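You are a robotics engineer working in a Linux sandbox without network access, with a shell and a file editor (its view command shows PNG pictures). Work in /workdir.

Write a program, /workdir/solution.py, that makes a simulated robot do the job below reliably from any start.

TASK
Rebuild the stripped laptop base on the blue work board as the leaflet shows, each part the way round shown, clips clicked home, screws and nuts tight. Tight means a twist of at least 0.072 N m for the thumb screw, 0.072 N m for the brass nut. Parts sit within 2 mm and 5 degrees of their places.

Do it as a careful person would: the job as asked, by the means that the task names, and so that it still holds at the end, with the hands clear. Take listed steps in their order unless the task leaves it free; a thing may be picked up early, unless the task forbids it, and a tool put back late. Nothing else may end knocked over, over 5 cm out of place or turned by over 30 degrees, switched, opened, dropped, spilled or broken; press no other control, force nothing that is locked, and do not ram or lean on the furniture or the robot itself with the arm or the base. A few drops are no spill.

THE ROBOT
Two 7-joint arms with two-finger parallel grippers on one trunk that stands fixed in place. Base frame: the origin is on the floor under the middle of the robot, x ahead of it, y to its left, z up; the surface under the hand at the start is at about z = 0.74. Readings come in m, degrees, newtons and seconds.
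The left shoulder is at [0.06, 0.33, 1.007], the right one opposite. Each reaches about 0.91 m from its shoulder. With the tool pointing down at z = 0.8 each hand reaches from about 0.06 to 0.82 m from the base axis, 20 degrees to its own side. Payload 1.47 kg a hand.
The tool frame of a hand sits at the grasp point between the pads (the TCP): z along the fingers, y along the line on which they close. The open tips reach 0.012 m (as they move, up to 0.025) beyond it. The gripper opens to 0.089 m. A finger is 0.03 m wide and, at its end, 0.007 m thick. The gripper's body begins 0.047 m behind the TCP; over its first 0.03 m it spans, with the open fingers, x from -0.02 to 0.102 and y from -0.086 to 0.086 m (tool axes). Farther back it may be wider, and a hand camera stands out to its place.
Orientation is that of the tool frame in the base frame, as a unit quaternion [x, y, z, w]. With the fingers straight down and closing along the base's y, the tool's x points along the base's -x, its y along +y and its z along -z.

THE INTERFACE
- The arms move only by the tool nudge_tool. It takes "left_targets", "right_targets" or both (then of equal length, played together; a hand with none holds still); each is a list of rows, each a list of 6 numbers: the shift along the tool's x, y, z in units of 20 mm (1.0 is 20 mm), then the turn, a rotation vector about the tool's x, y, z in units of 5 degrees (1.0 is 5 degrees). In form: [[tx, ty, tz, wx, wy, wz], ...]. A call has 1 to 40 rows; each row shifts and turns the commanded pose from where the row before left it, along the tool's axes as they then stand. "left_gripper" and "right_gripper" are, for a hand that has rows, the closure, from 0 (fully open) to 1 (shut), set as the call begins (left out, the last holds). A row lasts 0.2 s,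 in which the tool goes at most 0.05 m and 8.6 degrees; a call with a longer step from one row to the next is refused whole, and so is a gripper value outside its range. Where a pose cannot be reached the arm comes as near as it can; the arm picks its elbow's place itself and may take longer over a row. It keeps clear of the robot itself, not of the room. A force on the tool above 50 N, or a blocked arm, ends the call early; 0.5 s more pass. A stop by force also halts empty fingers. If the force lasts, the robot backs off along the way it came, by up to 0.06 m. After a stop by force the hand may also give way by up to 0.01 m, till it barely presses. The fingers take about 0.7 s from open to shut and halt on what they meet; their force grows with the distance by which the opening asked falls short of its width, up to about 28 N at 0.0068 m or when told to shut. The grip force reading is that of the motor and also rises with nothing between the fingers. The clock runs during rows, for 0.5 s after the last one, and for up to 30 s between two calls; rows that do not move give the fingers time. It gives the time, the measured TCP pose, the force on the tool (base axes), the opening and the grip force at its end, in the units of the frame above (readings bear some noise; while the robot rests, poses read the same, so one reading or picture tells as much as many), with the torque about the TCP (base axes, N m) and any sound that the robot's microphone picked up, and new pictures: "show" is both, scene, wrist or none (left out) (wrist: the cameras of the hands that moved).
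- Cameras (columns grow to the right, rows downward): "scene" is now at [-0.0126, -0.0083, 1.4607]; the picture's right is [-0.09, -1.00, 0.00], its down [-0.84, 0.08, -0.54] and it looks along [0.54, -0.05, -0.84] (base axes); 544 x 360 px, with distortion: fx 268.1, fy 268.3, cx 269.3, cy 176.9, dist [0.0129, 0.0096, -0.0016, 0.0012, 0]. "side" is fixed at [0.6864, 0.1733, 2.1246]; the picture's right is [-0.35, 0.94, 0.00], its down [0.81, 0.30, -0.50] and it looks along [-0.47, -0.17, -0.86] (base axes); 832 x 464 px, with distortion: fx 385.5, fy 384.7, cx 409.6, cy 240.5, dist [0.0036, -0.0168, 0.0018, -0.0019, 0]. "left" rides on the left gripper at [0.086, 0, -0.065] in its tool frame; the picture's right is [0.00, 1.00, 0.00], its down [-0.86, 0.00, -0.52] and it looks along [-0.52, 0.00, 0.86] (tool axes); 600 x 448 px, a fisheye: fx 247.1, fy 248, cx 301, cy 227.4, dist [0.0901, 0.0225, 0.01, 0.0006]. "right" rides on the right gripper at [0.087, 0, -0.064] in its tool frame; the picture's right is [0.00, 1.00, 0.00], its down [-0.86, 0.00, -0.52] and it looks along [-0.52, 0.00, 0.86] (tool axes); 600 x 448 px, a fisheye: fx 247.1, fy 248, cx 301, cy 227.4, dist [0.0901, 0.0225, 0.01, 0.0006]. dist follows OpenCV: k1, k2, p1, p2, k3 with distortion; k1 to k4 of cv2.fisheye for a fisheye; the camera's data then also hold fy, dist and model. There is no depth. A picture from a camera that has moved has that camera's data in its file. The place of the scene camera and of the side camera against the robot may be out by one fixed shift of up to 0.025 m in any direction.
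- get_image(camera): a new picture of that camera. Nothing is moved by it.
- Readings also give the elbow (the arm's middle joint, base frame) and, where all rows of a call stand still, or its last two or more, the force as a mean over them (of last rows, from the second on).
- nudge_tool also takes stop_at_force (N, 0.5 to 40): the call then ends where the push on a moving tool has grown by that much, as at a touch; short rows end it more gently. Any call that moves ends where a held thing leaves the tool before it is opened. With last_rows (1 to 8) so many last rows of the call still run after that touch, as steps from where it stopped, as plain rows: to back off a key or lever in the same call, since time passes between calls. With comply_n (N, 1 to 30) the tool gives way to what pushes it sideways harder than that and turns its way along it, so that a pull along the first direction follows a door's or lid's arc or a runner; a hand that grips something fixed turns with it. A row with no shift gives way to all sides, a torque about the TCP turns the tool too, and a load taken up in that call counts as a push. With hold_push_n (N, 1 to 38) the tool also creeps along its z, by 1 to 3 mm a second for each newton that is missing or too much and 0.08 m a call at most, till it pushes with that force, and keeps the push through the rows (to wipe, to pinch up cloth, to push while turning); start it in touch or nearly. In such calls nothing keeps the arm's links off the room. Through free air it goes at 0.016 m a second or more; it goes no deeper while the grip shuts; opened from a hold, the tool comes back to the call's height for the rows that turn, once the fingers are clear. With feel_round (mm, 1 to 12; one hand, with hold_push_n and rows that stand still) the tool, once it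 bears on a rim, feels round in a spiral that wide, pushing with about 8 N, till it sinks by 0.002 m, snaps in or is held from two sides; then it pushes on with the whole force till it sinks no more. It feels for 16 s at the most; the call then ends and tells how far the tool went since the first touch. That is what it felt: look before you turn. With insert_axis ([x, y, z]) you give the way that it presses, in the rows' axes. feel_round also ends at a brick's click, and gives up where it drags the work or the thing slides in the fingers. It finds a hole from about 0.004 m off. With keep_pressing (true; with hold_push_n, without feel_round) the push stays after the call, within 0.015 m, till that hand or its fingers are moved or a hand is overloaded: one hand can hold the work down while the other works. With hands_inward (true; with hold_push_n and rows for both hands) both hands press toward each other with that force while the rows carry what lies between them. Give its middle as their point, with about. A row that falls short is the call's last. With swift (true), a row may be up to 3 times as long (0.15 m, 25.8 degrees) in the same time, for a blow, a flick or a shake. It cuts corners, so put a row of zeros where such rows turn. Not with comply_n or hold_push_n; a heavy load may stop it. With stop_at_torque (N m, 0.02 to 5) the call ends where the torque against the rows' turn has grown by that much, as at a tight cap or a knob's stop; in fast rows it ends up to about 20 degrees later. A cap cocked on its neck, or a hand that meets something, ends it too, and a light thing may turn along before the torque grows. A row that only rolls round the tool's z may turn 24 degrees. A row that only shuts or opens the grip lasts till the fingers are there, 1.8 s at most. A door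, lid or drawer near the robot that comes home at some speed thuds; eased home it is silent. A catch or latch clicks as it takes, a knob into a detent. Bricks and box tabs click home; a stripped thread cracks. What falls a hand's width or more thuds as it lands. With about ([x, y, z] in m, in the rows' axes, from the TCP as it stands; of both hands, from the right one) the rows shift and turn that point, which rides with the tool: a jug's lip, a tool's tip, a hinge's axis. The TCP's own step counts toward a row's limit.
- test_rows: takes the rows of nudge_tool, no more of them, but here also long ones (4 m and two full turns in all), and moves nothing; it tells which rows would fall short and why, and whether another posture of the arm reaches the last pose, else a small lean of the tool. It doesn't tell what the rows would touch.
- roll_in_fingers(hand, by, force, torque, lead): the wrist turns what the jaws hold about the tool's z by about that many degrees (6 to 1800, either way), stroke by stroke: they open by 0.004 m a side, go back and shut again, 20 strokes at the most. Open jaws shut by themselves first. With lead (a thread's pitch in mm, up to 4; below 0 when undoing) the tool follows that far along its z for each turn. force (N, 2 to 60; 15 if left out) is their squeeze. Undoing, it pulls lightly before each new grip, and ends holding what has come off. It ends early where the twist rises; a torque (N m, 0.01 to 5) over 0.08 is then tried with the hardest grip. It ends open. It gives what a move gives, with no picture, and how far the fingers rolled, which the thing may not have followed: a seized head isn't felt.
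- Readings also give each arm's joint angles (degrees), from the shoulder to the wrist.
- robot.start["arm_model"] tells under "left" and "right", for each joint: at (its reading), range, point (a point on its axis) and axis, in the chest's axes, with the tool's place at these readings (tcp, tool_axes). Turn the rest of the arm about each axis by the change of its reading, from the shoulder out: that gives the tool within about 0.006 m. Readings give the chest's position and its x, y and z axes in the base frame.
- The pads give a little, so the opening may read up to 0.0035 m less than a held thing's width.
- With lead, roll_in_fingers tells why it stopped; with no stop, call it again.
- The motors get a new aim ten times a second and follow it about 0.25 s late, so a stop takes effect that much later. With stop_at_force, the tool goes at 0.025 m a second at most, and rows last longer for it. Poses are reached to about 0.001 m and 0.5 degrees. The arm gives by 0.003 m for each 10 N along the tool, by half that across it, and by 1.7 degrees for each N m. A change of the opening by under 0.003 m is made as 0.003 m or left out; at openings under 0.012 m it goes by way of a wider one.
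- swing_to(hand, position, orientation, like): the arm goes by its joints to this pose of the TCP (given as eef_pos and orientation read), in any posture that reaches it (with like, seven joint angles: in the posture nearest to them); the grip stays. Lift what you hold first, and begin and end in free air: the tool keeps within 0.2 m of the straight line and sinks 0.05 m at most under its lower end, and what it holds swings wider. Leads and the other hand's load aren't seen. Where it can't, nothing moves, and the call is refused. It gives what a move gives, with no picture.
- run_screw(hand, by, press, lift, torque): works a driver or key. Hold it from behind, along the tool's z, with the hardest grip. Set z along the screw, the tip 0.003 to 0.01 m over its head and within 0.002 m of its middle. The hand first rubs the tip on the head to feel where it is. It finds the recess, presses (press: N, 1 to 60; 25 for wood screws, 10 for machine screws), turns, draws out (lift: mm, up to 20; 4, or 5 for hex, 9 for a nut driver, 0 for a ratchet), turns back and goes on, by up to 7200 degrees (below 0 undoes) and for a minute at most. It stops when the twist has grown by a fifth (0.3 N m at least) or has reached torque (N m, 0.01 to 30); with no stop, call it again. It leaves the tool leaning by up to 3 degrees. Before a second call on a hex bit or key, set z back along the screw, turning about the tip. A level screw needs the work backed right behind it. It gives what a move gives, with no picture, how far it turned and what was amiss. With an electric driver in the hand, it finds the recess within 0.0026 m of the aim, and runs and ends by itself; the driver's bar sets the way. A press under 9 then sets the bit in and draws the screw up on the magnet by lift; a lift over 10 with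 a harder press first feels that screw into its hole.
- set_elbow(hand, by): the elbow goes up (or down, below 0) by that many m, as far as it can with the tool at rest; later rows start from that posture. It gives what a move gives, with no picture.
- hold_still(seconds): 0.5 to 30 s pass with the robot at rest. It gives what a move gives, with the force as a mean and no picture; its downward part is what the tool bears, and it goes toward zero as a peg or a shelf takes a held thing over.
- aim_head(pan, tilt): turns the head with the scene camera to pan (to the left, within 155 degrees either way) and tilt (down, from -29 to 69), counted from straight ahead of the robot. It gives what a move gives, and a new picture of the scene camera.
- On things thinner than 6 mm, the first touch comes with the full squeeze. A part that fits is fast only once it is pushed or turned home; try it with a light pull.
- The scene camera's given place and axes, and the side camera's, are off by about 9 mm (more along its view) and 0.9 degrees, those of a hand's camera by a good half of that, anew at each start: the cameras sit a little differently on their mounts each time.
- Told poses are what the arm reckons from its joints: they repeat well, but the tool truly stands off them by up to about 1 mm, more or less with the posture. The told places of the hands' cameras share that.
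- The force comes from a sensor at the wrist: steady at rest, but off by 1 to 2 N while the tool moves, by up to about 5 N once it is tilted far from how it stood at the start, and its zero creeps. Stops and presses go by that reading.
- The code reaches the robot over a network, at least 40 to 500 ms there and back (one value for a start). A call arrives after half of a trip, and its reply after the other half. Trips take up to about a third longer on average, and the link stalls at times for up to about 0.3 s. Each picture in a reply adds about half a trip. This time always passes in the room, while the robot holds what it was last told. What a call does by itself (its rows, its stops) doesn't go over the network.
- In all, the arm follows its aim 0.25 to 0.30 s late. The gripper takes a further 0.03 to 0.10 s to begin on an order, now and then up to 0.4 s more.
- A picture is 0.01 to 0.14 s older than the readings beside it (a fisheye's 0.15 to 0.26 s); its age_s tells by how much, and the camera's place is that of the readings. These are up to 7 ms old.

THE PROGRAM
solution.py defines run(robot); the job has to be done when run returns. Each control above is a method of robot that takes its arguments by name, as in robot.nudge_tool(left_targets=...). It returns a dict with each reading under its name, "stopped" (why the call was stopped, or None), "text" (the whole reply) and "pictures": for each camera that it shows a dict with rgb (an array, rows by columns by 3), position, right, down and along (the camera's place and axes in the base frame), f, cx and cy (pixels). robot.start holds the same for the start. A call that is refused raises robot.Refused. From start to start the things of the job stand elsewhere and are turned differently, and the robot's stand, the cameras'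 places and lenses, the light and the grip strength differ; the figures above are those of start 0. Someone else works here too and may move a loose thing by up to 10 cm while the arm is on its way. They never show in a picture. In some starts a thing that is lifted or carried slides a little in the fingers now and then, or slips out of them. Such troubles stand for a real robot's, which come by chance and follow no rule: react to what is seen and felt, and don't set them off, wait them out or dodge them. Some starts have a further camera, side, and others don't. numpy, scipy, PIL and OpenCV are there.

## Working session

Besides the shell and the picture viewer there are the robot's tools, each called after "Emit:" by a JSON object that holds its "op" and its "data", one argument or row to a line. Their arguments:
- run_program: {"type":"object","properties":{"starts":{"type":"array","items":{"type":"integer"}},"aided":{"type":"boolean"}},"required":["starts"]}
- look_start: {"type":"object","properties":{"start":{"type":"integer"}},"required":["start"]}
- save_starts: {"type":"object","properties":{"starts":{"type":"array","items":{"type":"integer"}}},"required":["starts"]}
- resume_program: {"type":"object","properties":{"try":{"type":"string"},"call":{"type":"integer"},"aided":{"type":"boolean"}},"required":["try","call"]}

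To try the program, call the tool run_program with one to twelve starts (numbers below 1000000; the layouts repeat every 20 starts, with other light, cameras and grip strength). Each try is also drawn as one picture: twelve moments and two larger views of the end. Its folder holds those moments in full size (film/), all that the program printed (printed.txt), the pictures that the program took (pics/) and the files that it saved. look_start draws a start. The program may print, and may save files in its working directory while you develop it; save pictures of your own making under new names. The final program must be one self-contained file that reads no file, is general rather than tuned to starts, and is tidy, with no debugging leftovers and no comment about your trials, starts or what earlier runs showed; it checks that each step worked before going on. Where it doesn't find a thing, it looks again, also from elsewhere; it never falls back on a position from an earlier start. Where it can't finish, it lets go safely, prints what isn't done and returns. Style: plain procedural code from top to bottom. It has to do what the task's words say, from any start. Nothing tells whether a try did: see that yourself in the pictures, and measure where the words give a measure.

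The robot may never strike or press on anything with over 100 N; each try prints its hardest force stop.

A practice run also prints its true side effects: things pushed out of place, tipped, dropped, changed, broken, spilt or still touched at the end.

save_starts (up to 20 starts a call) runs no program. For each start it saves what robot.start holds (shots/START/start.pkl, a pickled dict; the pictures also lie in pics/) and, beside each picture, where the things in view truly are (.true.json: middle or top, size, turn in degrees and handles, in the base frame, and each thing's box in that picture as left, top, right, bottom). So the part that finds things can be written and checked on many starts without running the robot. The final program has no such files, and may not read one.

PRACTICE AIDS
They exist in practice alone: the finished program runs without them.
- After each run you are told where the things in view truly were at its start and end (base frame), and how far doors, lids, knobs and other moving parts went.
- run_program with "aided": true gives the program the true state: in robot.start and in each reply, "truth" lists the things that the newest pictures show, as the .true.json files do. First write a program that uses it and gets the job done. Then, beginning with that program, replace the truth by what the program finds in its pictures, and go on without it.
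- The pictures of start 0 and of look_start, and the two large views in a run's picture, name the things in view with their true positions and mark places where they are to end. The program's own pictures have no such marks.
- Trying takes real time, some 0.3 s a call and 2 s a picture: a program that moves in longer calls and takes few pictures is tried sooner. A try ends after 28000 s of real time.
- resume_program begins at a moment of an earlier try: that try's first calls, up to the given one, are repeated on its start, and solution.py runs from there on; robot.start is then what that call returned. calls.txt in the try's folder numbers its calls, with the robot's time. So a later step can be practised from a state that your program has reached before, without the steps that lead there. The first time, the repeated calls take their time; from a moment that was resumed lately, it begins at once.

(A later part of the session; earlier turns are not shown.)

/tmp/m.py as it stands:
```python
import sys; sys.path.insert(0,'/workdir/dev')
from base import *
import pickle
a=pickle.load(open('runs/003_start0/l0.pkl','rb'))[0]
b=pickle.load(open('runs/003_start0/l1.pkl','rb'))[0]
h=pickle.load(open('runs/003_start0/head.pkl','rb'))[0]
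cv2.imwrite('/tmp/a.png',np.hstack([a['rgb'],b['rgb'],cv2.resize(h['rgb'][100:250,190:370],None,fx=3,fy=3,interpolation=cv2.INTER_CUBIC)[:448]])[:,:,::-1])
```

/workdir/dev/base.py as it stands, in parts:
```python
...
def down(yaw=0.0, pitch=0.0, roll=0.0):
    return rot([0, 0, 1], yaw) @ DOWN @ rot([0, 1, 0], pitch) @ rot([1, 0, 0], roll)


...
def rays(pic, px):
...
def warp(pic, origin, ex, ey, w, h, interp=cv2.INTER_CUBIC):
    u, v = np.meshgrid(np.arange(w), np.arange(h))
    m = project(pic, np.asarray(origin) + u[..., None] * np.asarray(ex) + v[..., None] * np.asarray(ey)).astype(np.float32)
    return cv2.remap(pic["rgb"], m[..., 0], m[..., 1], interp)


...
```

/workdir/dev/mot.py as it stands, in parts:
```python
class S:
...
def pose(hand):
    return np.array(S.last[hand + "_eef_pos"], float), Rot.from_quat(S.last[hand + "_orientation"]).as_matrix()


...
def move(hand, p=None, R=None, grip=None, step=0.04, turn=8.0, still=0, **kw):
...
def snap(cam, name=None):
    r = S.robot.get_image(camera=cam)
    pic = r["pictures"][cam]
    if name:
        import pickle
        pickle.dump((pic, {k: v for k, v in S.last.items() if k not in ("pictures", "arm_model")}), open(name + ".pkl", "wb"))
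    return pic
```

View /tmp/a.png

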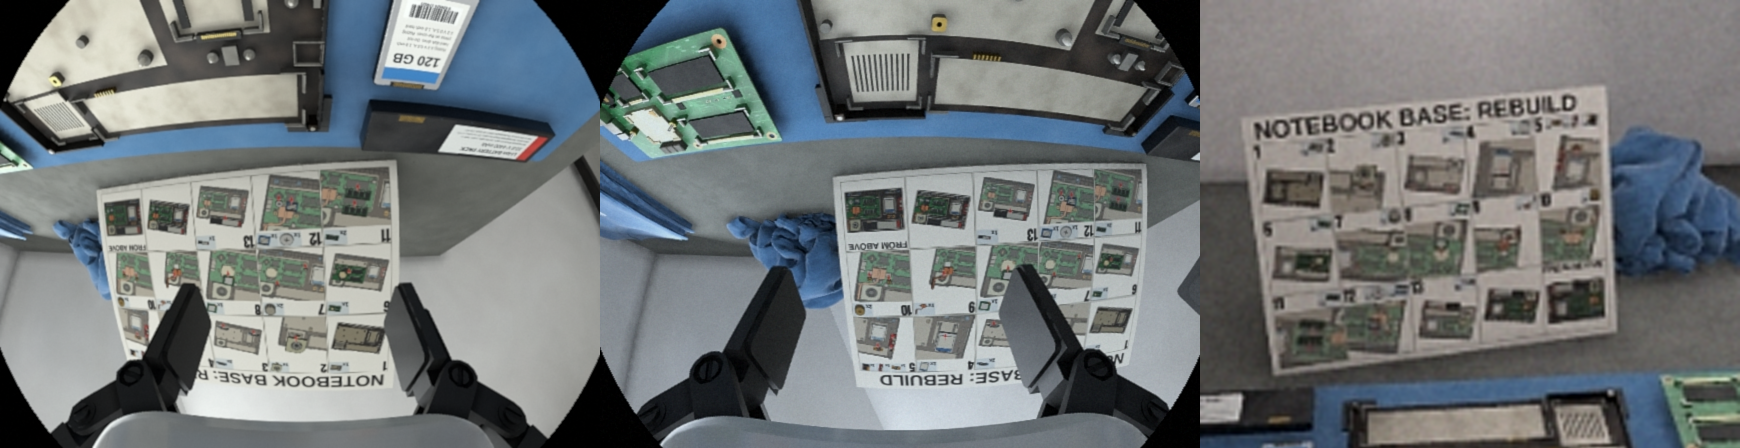

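```bash
cd /workdir; cat >> /tmp/m.py <<'E'
def tri(obs):
    A=np.zeros((3,3));B=np.zeros(3)
    for p,px in obs:
        r=rays(p,px);M=np.eye(3)-np.outer(r,r);A+=M;B+=M@np.array(p['position'])
    return np.linalg.solve(A,B)
H=lambda x,y:(190+(x-1200)/3,100+y/3)
print('BL',tri([(a,(396,160)),(b,(1146-600,164))]))
print('BR',tri([(a,(97,190)),(b,(834-600,178))]))
print('TL',tri([(a,(392,389)),(h,H(1242,116))]))
print('TR',tri([(b,(859-600,388)),(h,H(1606,87))]))
E
python3 /tmp/m.py
```

```text
BL [0.63922756 0.1534345  0.75068536]
BR [ 0.69982637 -0.25553749  0.74326502]
TL [0.80142944 0.17442921 1.00665495]
TR [ 0.84018984 -0.24105085  1.00846739]
```

```bash
cd /workdir; cat > dev/t1.py <<'E'

def run(robot):
    S.robot, S.last = robot, robot.start
    BL, BR, TL = np.array([0.642,0.155,0.745]), np.array([0.70,-0.256,0.745]), np.array([0.795,0.175,1.005])
    ex = (BR-BL)/np.linalg.norm(BR-BL); ey = TL-BL; ey -= ex*(ey@ex); ey/=np.linalg.norm(ey)
    n = np.cross(ex, ey)
    R = np.array([-ey, -ex, -n]).T
    print(R, np.linalg.det(R))
    for hand, cols in (("left", (0,1,2)), ("right", (4,3))):
        home = pose(hand)
        for c in cols:
            for r in ((0,1,2) if c%2==0 else (2,1,0)):
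                q = BL + ex*(0.05+0.08*c) + ey*(0.048+0.085*(2-r))
                p = q + n*0.04 + ey*0.07
                if c == cols[0] and r == 0:
                    move(hand, p+n*0.08, R)
                rr = move(hand, p, R, still=1)
                print(c, r, p, pose(hand)[0], rr["stopped"])
                snap(hand, f"leaf{r}{c}")
        move(hand, pose(hand)[0]+n*0.1)
        move(hand, [0.4, 0.35 if hand=="left" else -0.35, 1.05], down())
E
cat dev/base.py dev/mot.py dev/t1.py > solution.py
```

```text
(no output)
```

Emit:
{"op": "run_program", "data": {
  "starts": [0]
}}

```text
start 0: the program ran to its end; ended at 36 s after 36 calls; force stops 0; side effects: none; picture: runs/004_start0/film.png
truly, at the start (base frame, m): laptop speaker middle [0.382, 0.252, 0.754], turned -95.0 degrees; laptop speaker middle [0.452, 0.357, 0.754], turned -94.0 degrees; red port card middle [0.425, 0.125, 0.76], turned -90.0 degrees; orange switch card middle [0.418, 0.265, 0.76], turned -90.0 degrees; laptop mainboard middle [0.558, -0.37, 0.77], turned -90.0 degrees; socket processor middle [0.335, -0.152, 0.757], turned -90.0 degrees; laptop heat sink middle [0.41, -0.315, 0.761], turned -90.0 degrees; laptop fan middle [0.351, -0.508, 0.753], turned 88.0 degrees; power jack middle [0.312, 0.243, 0.754], turned -163.0 degrees; small drive middle [0.51, 0.135, 0.752], turned -90.0 degrees; thumb screw middle [0.487, 0.357, 0.754], turned 87.0 degrees; thumb screw middle [0.281, 0.273, 0.746], turned -34.0 degrees; brass nut middle [0.485, -0.466, 0.753], turned -30.0 degrees; brass nut middle [0.314, -0.292, 0.753], turned -47.0 degrees; laptop memory middle [0.335, 0.038, 0.758], turned -90.0 degrees; laptop memory middle [0.335, -0.064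, 0.758], turned -90.0 degrees
truly, at the end (base frame, m): laptop speaker middle [0.382, 0.252, 0.754], turned -95.0 degrees; laptop speaker middle [0.452, 0.357, 0.754], turned -94.0 degrees; red port card middle [0.425, 0.125, 0.76], turned -90.0 degrees; orange switch card middle [0.418, 0.265, 0.76], turned -90.0 degrees; laptop mainboard middle [0.558, -0.37, 0.77], turned -90.0 degrees; socket processor middle [0.335, -0.152, 0.757], turned -90.0 degrees; laptop heat sink middle [0.41, -0.315, 0.761], turned -90.0 degrees; laptop fan middle [0.351, -0.508, 0.753], turned 88.0 degrees; power jack middle [0.312, 0.243, 0.754], turned -163.0 degrees; small drive middle [0.51, 0.135, 0.752], turned -90.0 degrees; thumb screw middle [0.281, 0.273, 0.746], turned -34.0 degrees; brass nut middle [0.485, -0.466, 0.753], turned -30.0 degrees; brass nut middle [0.314, -0.292, 0.753], turned -47.0 degrees; laptop memory middle [0.335, 0.038, 0.758], turned -90.0 degrees; laptop memory middle [0.335, -0.064, 0.758], turned -90.0 degrees; radio card middle [0.335, -0.218, 0.757], turned -90.0 degrees
[[-0.50533275 -0.1397347   0.85153569]
 [-0.07131216  0.99018898  0.12016805]
 [-0.8599729  -0.         -0.5103397 ]] 1.0000000000000002
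0 0 [0.76046114 0.12122173 1.01308578] [0.7601 0.122  1.0134] None
0 1 [0.71750785 0.1151602  0.93998809] [0.7178 0.1147 0.9403] None
0 2 [0.67455457 0.10909866 0.86689039] [0.6741 0.109  0.8662] None
1 2 [0.68573335 0.02988355 0.86689039] [0.6859 0.0299 0.8676] None
1 1 [0.72868663 0.03594508 0.93998809] [0.7288 0.0362 0.9403] None
1 0 [0.77163991 0.04200661 1.01308578] [0.7712 0.0421 1.0137] None
2 0 [ 0.78281869 -0.0372085   1.01308578] [ 0.7821 -0.0376  1.0116] None
2 1 [ 0.73986541 -0.04327004  0.93998809] [ 0.74   -0.0425  0.9411] None
2 2 [ 0.69691212 -0.04933157  0.86689039] [ 0.6964 -0.0494  0.867 ] None
4 0 [ 0.80517624 -0.19563874  1.01308578] [ 0.8051 -0.1942  1.0132] None
4 1 [ 0.76222296 -0.20170028  0.93998809] [ 0.7627 -0.2021  0.9404] None
4 2 [ 0.71926967 -0.20776181  0.86689039] [ 0.7187 -0.2079  0.8672] None
3 2 [ 0.7080909  -0.12854669  0.86689039] [ 0.7084 -0.1277  0.8665] None
3 1 [ 0.75104418 -0.12248516  0.93998809] [ 0.7517 -0.1229  0.9401] None
3 0 [ 0.79399747 -0.11642362  1.01308578] [ 0.7933 -0.1171  1.0138] None
```

```bash
cd /workdir; cat > /tmp/m.py <<'E'
import sys; sys.path.insert(0,'/workdir/dev')
from base import *
import pickle
BL, BR, TL = np.array([0.642,0.155,0.745]), np.array([0.70,-0.256,0.745]), np.array([0.795,0.175,1.005])
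ex = (BR-BL)/np.linalg.norm(BR-BL); ey = TL-BL; ey -= ex*(ey@ex); ey/=np.linalg.norm(ey)
for r in range(3):
    ims=[]
    for c in range(5):
        p=pickle.load(open(f'runs/004_start0/leaf{r}{c}.pkl','rb'))[0]
        q = BL + ex*(0.05+0.08*c) + ey*(0.048+0.085*(2-r))
        res=0.00018;N=560
        im=warp(p,q-ex*res*N/2+ey*res*N/2,ex*res,-ey*res,N,N,cv2.INTER_LANCZOS4)
        ims.append(im)
    ims.append(ims[0]*0)
    cv2.imwrite(f'pics/leaf_row{r}.png',np.vstack([np.hstack(ims[:3]),np.hstack(ims[3:])])[:,:,::-1])
E
python3 /tmp/m.py
```

```text
(no output)
```

View /workdir/pics/leaf_row0.png

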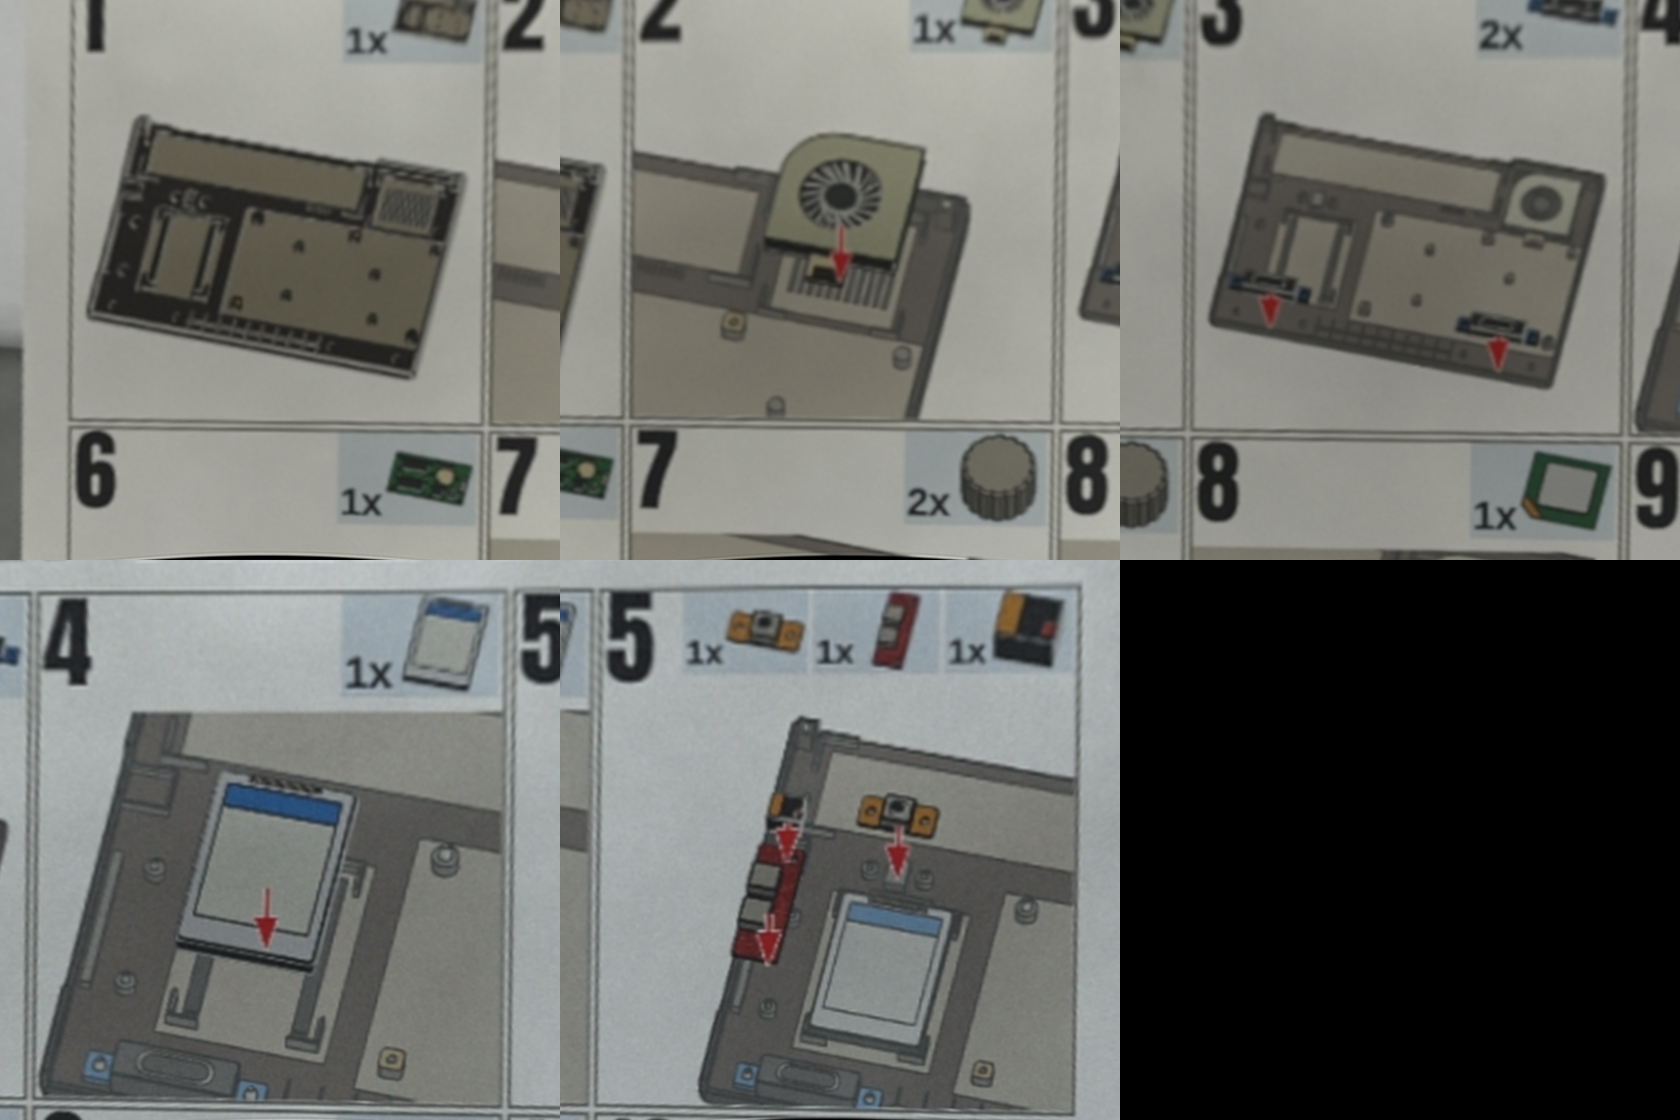

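View /workdir/pics/leaf_row1.png

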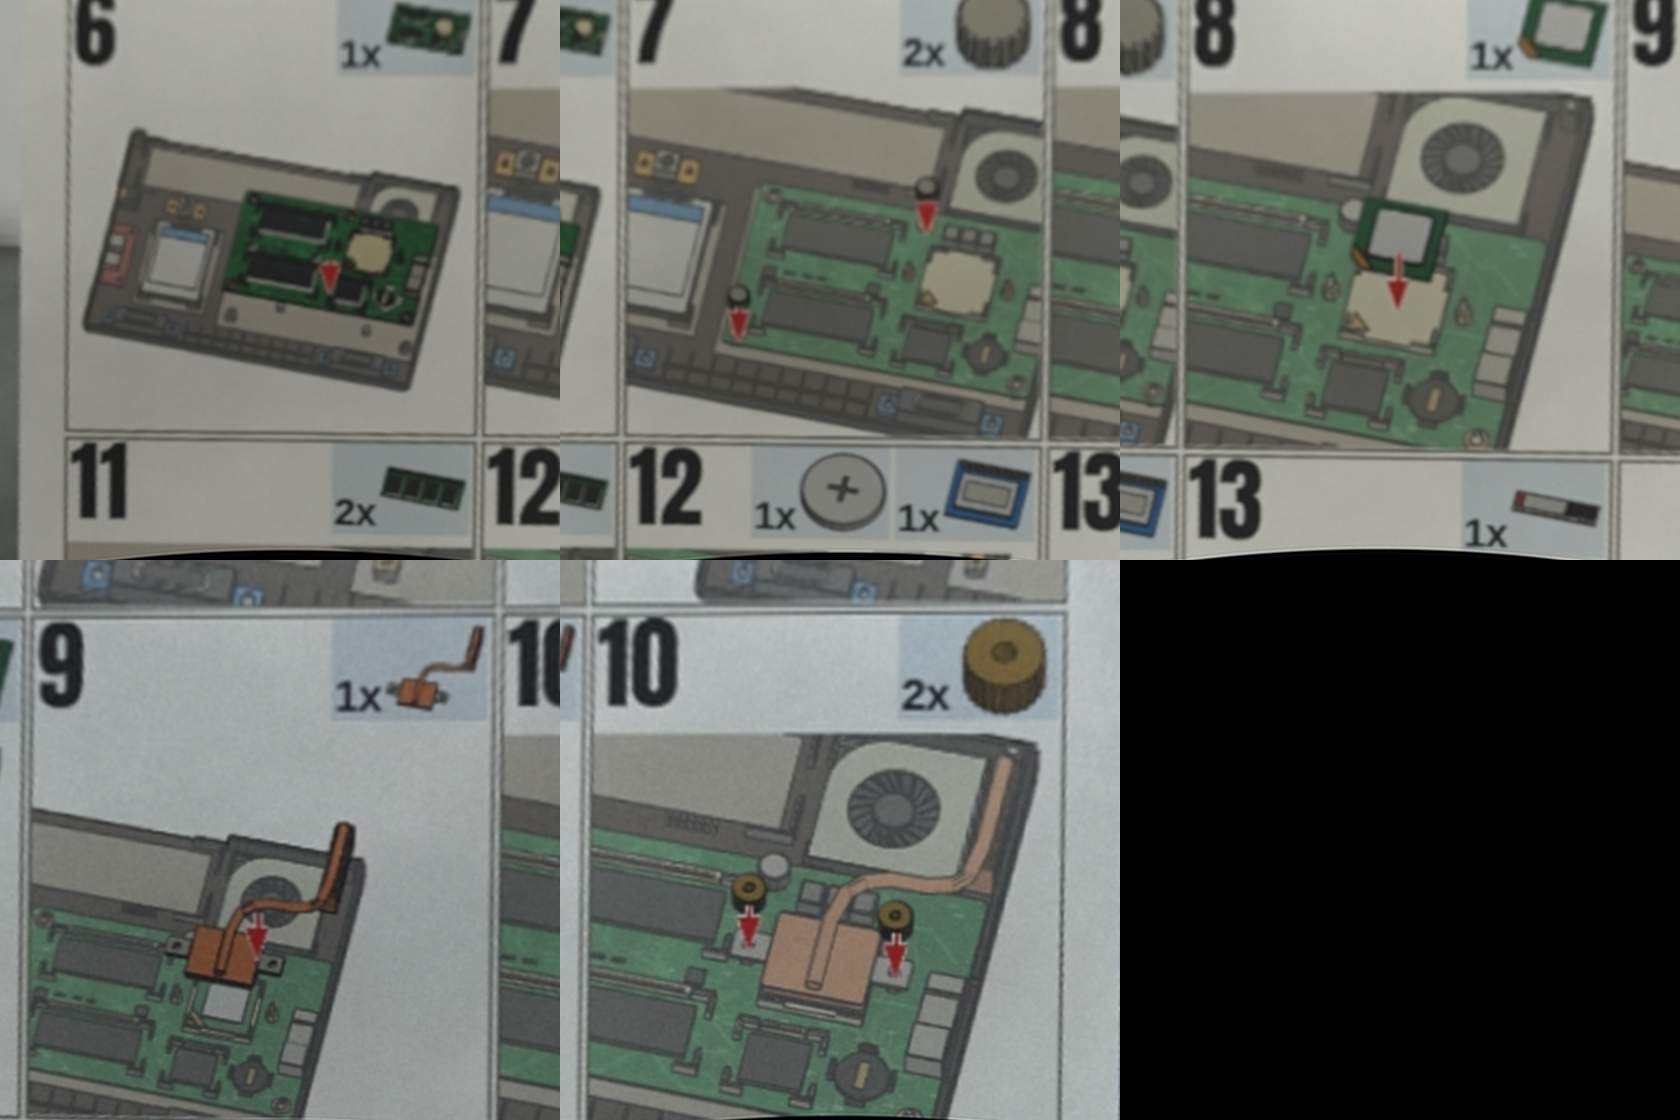

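View /workdir/pics/leaf_row2.png

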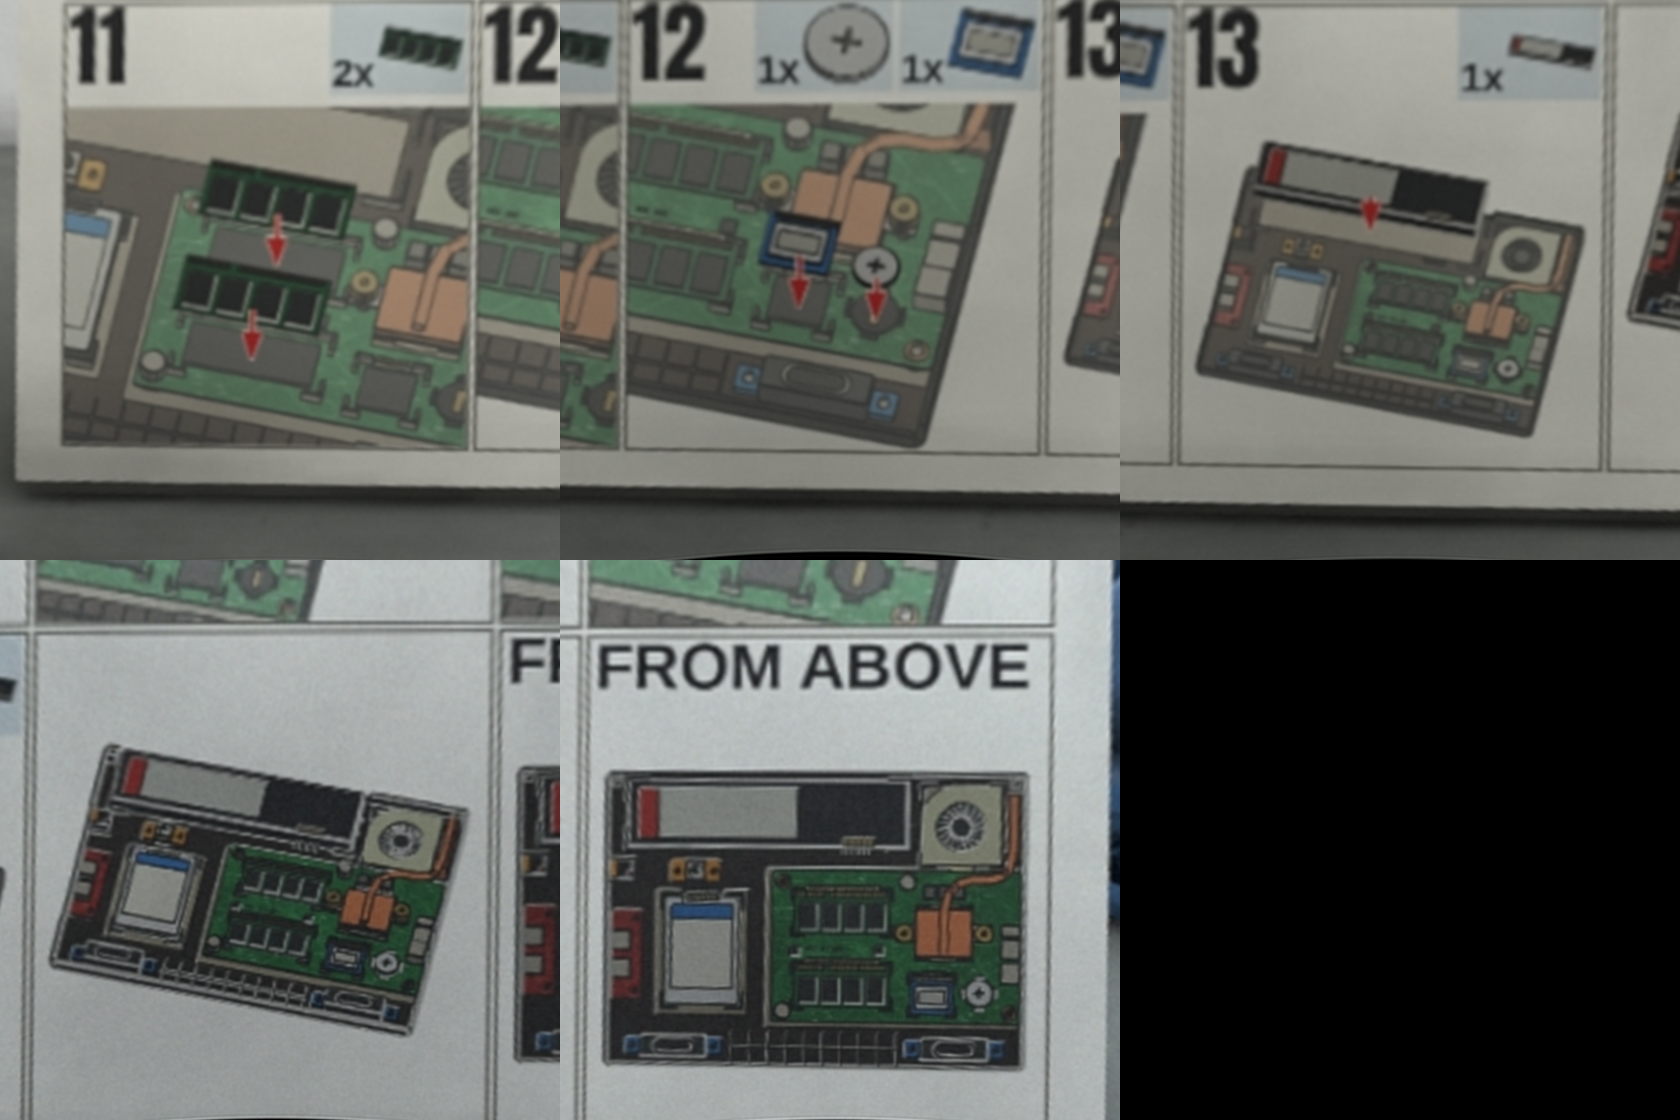

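```bash
cd /workdir
cat > dev/t1.py <<'E'

def run(robot):
    S.robot, S.last = robot, robot.start
    k = 0
    def look(hand, c, z, yaw, pitch=0, roll=0):
        nonlocal k
        R = down(yaw, pitch, roll)
        p = np.array([c[0], c[1], z]) - R @ np.array([0.086, 0, -0.065])
        r = move(hand, p, R, still=1)
        e = np.linalg.norm(pose(hand)[0] - p)
        print(k, hand, c, z, yaw, round(e, 4), r["stopped"], r[hand + "_joint angles"])
        snap(hand, f"s{k:03d}_{hand}")
        k += 1
    move("right", [0.4, -0.5, 1.05])
    h = "left"
    for yaw in (0, -45, -90, -135, -180):
        look(h, (0.47, -0.02), 0.97, yaw)
    look(h, (0.47, -0.02), 0.97, -90)
    look(h, (0.45, 0.05), 0.97, -90, 20)
    look(h, (0.45, 0.05), 0.97, -45, 0, 25)
    look(h, (0.45, 0.05), 0.97, -45, 0, -25)
    for x, ys in ((0.33, (0.27, 0.2, 0.12, 0.04, -0.06)), (0.40, (-0.06, 0.03, 0.125, 0.26)), (0.46, (0.35, 0.26, 0.13, 0.04, -0.03, -0.1)), (0.525, (-0.1, -0.03, 0.04, 0.135, 0.25))):
        for y in ys:
            look(h, (x, y), 0.865, 0)
    look(h, (0.58, 0.25), 0.90, -90)
    for y in (0.28, 0.2, 0.12, 0.04, -0.04):
        look(h, (0.575, y), 0.865, -90)
    for y in (-0.02, 0.08, 0.2, 0.33):
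        look(h, (0.44, y), 0.865, -90)
    move(h, [0.4, 0.45, 1.05], down())
    h = "right"
    for yaw in (0, 45, 90, 135, 180):
        look(h, (0.47, -0.15), 0.97, yaw)
    look(h, (0.47, -0.15), 0.97, 90)
    look(h, (0.45, -0.25), 0.97, 90, 20)
    look(h, (0.45, -0.25), 0.97, 45, 0, 25)
    look(h, (0.45, -0.25), 0.97, 45, 0, -25)
    for x, ys in ((0.33, (-0.15, -0.22, -0.3, -0.5)), (0.40, (-0.42, -0.32, -0.2, -0.12)), (0.46, (-0.12, -0.2, -0.33, -0.45)), (0.53, (-0.42, -0.36, -0.3, -0.2, -0.13))):
        for y in ys:
            look(h, (x, y), 0.87, 0)
    look(h, (0.57, -0.15), 0.90, 90)
    for y in (-0.12, -0.2, -0.32, -0.38, -0.44, -0.52):
        look(h, (0.575, y), 0.87, 90)
    for y in (-0.42, -0.28, -0.18):
        look(h, (0.42, y), 0.87, 90)
    move(h, [0.4, -0.45, 1.05], down())
E
cat dev/base.py dev/mot.py dev/t1.py > solution.py
```

```text
(no output)
```

Emit:
{"op": "run_program", "data": {
  "starts": [0]
}}

```text
start 0: the program ran to its end; ended at 134 s after 153 calls; force stops 0; side effects: none; picture: runs/005_start0/film.png
truly, at the start (base frame, m): laptop speaker middle [0.382, 0.252, 0.754], turned -95.0 degrees; laptop speaker middle [0.452, 0.357, 0.754], turned -94.0 degrees; red port card middle [0.425, 0.125, 0.76], turned -90.0 degrees; orange switch card middle [0.418, 0.265, 0.76], turned -90.0 degrees; laptop mainboard middle [0.558, -0.37, 0.77], turned -90.0 degrees; socket processor middle [0.335, -0.152, 0.757], turned -90.0 degrees; laptop heat sink middle [0.41, -0.315, 0.761], turned -90.0 degrees; laptop fan middle [0.351, -0.508, 0.753], turned 88.0 degrees; power jack middle [0.312, 0.243, 0.754], turned -163.0 degrees; small drive middle [0.51, 0.135, 0.752], turned -90.0 degrees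; thumb screw middle [0.487, 0.357, 0.754], turned 87.0 degrees; thumb screw middle [0.281, 0.273, 0.746], turned -34.0 degrees; brass nut middle [0.485, -0.466, 0.753], turned -30.0 degrees; brass nut middle [0.314, -0.292, 0.753], turned -47.0 degrees; laptop memory middle [0.335, 0.038, 0.758], turned -90.0 degrees; laptop memory middle [0.335, -0.064, 0.758], turned -90.0 degrees
truly, at the end (base frame, m): laptop speaker middle [0.382, 0.252, 0.754], turned -95.0 degrees; laptop speaker middle [0.452, 0.357, 0.754], turned -94.0 degrees; red port card middle [0.425, 0.125, 0.76], turned -90.0 degrees; orange switch card middle [0.418, 0.265, 0.76], turned -90.0 degrees; laptop mainboard middle [0.558, -0.37, 0.77], turned -90.0 degrees; socket processor middle [0.335, -0.152, 0.757], turned -90.0 degrees; laptop heat sink middle [0.41, -0.315, 0.761], turned -90.0 degrees; laptop fan middle [0.351, -0.508, 0.753], turned 88.0 degrees; power jack middle [0.312, 0.243, 0.754], turned -163.0 degrees; small drive middle [0.51, 0.135, 0.752], turned -90.0 degrees; thumb screw middle [0.487, 0.357, 0.754], turned 87.0 degrees; thumb screw middle [0.281, 0.273, 0.746], turned -34.0 degrees; brass nut middle [0.485, -0.466, 0.753], turned -30.0 degrees; brass nut middle [0.314, -0.292, 0.753], turned -47.0 degrees; laptop memory middle [0.335, 0.038, 0.758], turned -90.0 degrees; laptop memory middle [0.335, -0.064, 0.758], turned -90.0 degrees
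.97 45 0.0011 None [-113.5, -24.0, 116.4, 110.0, 40.0, 81.7, 122.5]
48 right (0.33, -0.15) 0.87 0 0.0013 None [-68.9, -34.6, 96.8, 139.9, 49.2, 47.4, 171.4]
49 right (0.33, -0.22) 0.87 0 0.0002 None [-71.5, -34.9, 90.9, 144.6, 50.9, 47.9, 159.8]
50 right (0.33, -0.3) 0.87 0 0.0009 None [-78.6, -31.9, 87.0, 148.3, 48.7, 45.0, 149.1]
51 right (0.33, -0.5) 0.87 0 0.0011 None [-121.8, -24.4, 98.3, 141.9, 38.4, 40.9, 126.3]
52 right (0.4, -0.42) 0.87 0 0.001 None [-120.6, -30.0, 108.2, 133.1, 42.0, 45.0, 137.7]
53 right (0.4, -0.32) 0.87 0 0.0003 None [-104.9, -29.6, 106.1, 134.6, 42.4, 45.3, 150.7]
54 right (0.4, -0.2) 0.87 0 0.0005 None [-93.0, -33.0, 108.8, 130.6, 44.4, 47.0, 165.5]
55 right (0.4, -0.12) 0.87 0 0.0009 None [-87.3, -42.3, 108.5, 123.0, 51.9, 54.6, 170.7]
56 right (0.46, -0.12) 0.87 0 0.0018 None [-100.0, -48.4, 113.6, 110.1, 52.4, 59.4, 169.7]
57 right (0.46, -0.2) 0.87 0 0.0014 None [-103.6, -44.8, 111.7, 117.0, 52.1, 56.3, 160.1]
58 right (0.46, -0.33) 0.87 0 0.0005 None [-115.7, -42.5, 110.2, 121.0, 51.5, 54.5, 145.0]
59 right (0.46, -0.45) 0.87 0 0.0007 None [-133.0, -44.0, 112.2, 116.9, 50.7, 56.3, 132.1]
60 right (0.53, -0.42) 0.87 0 0.0008 None [-138.3, -51.2, 116.8, 102.0, 52.1, 61.5, 139.1]
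61 right (0.53, -0.36) 0.87 0 0.0002 None [-131.4, -50.1, 116.8, 103.7, 51.5, 60.6, 145.1]
62 right (0.53, -0.3) 0.87 0 0.0006 None [-125.5, -50.7, 116.4, 103.0, 52.1, 61.8, 151.2]
63 right (0.53, -0.2) 0.87 0 0.0014 None [-117.4, -52.1, 117.3, 99.9, 52.1, 62.3, 161.9]
64 right (0.53, -0.13) 0.87 0 0.0009 None [-114.3, -54.1, 119.0, 94.5, 51.9, 63.9, 169.9]
65 right (0.57, -0.15) 0.9 90 0.0007 None [-111.8, -39.7, 130.2, 99.4, 35.6, 57.7, 95.1]
66 right (0.575, -0.12) 0.87 90 0.0007 None [-113.3, -45.9, 133.0, 94.2, 38.5, 57.8, 96.5]
67 right (0.575, -0.2) 0.87 90 0.0007 None [-115.0, -40.0, 130.9, 104.8, 37.5, 52.8, 89.0]
68 right (0.575, -0.32) 0.87 90 0.0008 None [-121.6, -35.3, 127.6, 113.7, 37.0, 49.3, 75.8]
69 right (0.575, -0.38) 0.87 90 0.0008 None [-127.0, -34.4, 126.8, 115.3, 37.0, 48.7, 68.9]
70 right (0.575, -0.44) 0.87 90 0.0008 None [-132.5, -35.2, 125.5, 115.4, 38.3, 49.2, 61.4]
71 right (0.575, -0.52) 0.87 90 0.0013 None [-143.3, -36.3, 127.0, 112.7, 38.0, 50.2, 53.1]
72 right (0.42, -0.42) 0.87 90 0.0011 None [-77.5, -13.9, 79.8, 150.4, 24.6, 34.6, 71.3]
73 right (0.42, -0.28) 0.87 90 0.0004 None [-73.1, -17.9, 96.2, 144.8, 30.3, 37.2, 88.4]
74 right (0.42, -0.18) 0.87 90 0.0008 None [-77.0, -25.4, 110.4, 134.7, 36.9, 42.2, 96.4]
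```

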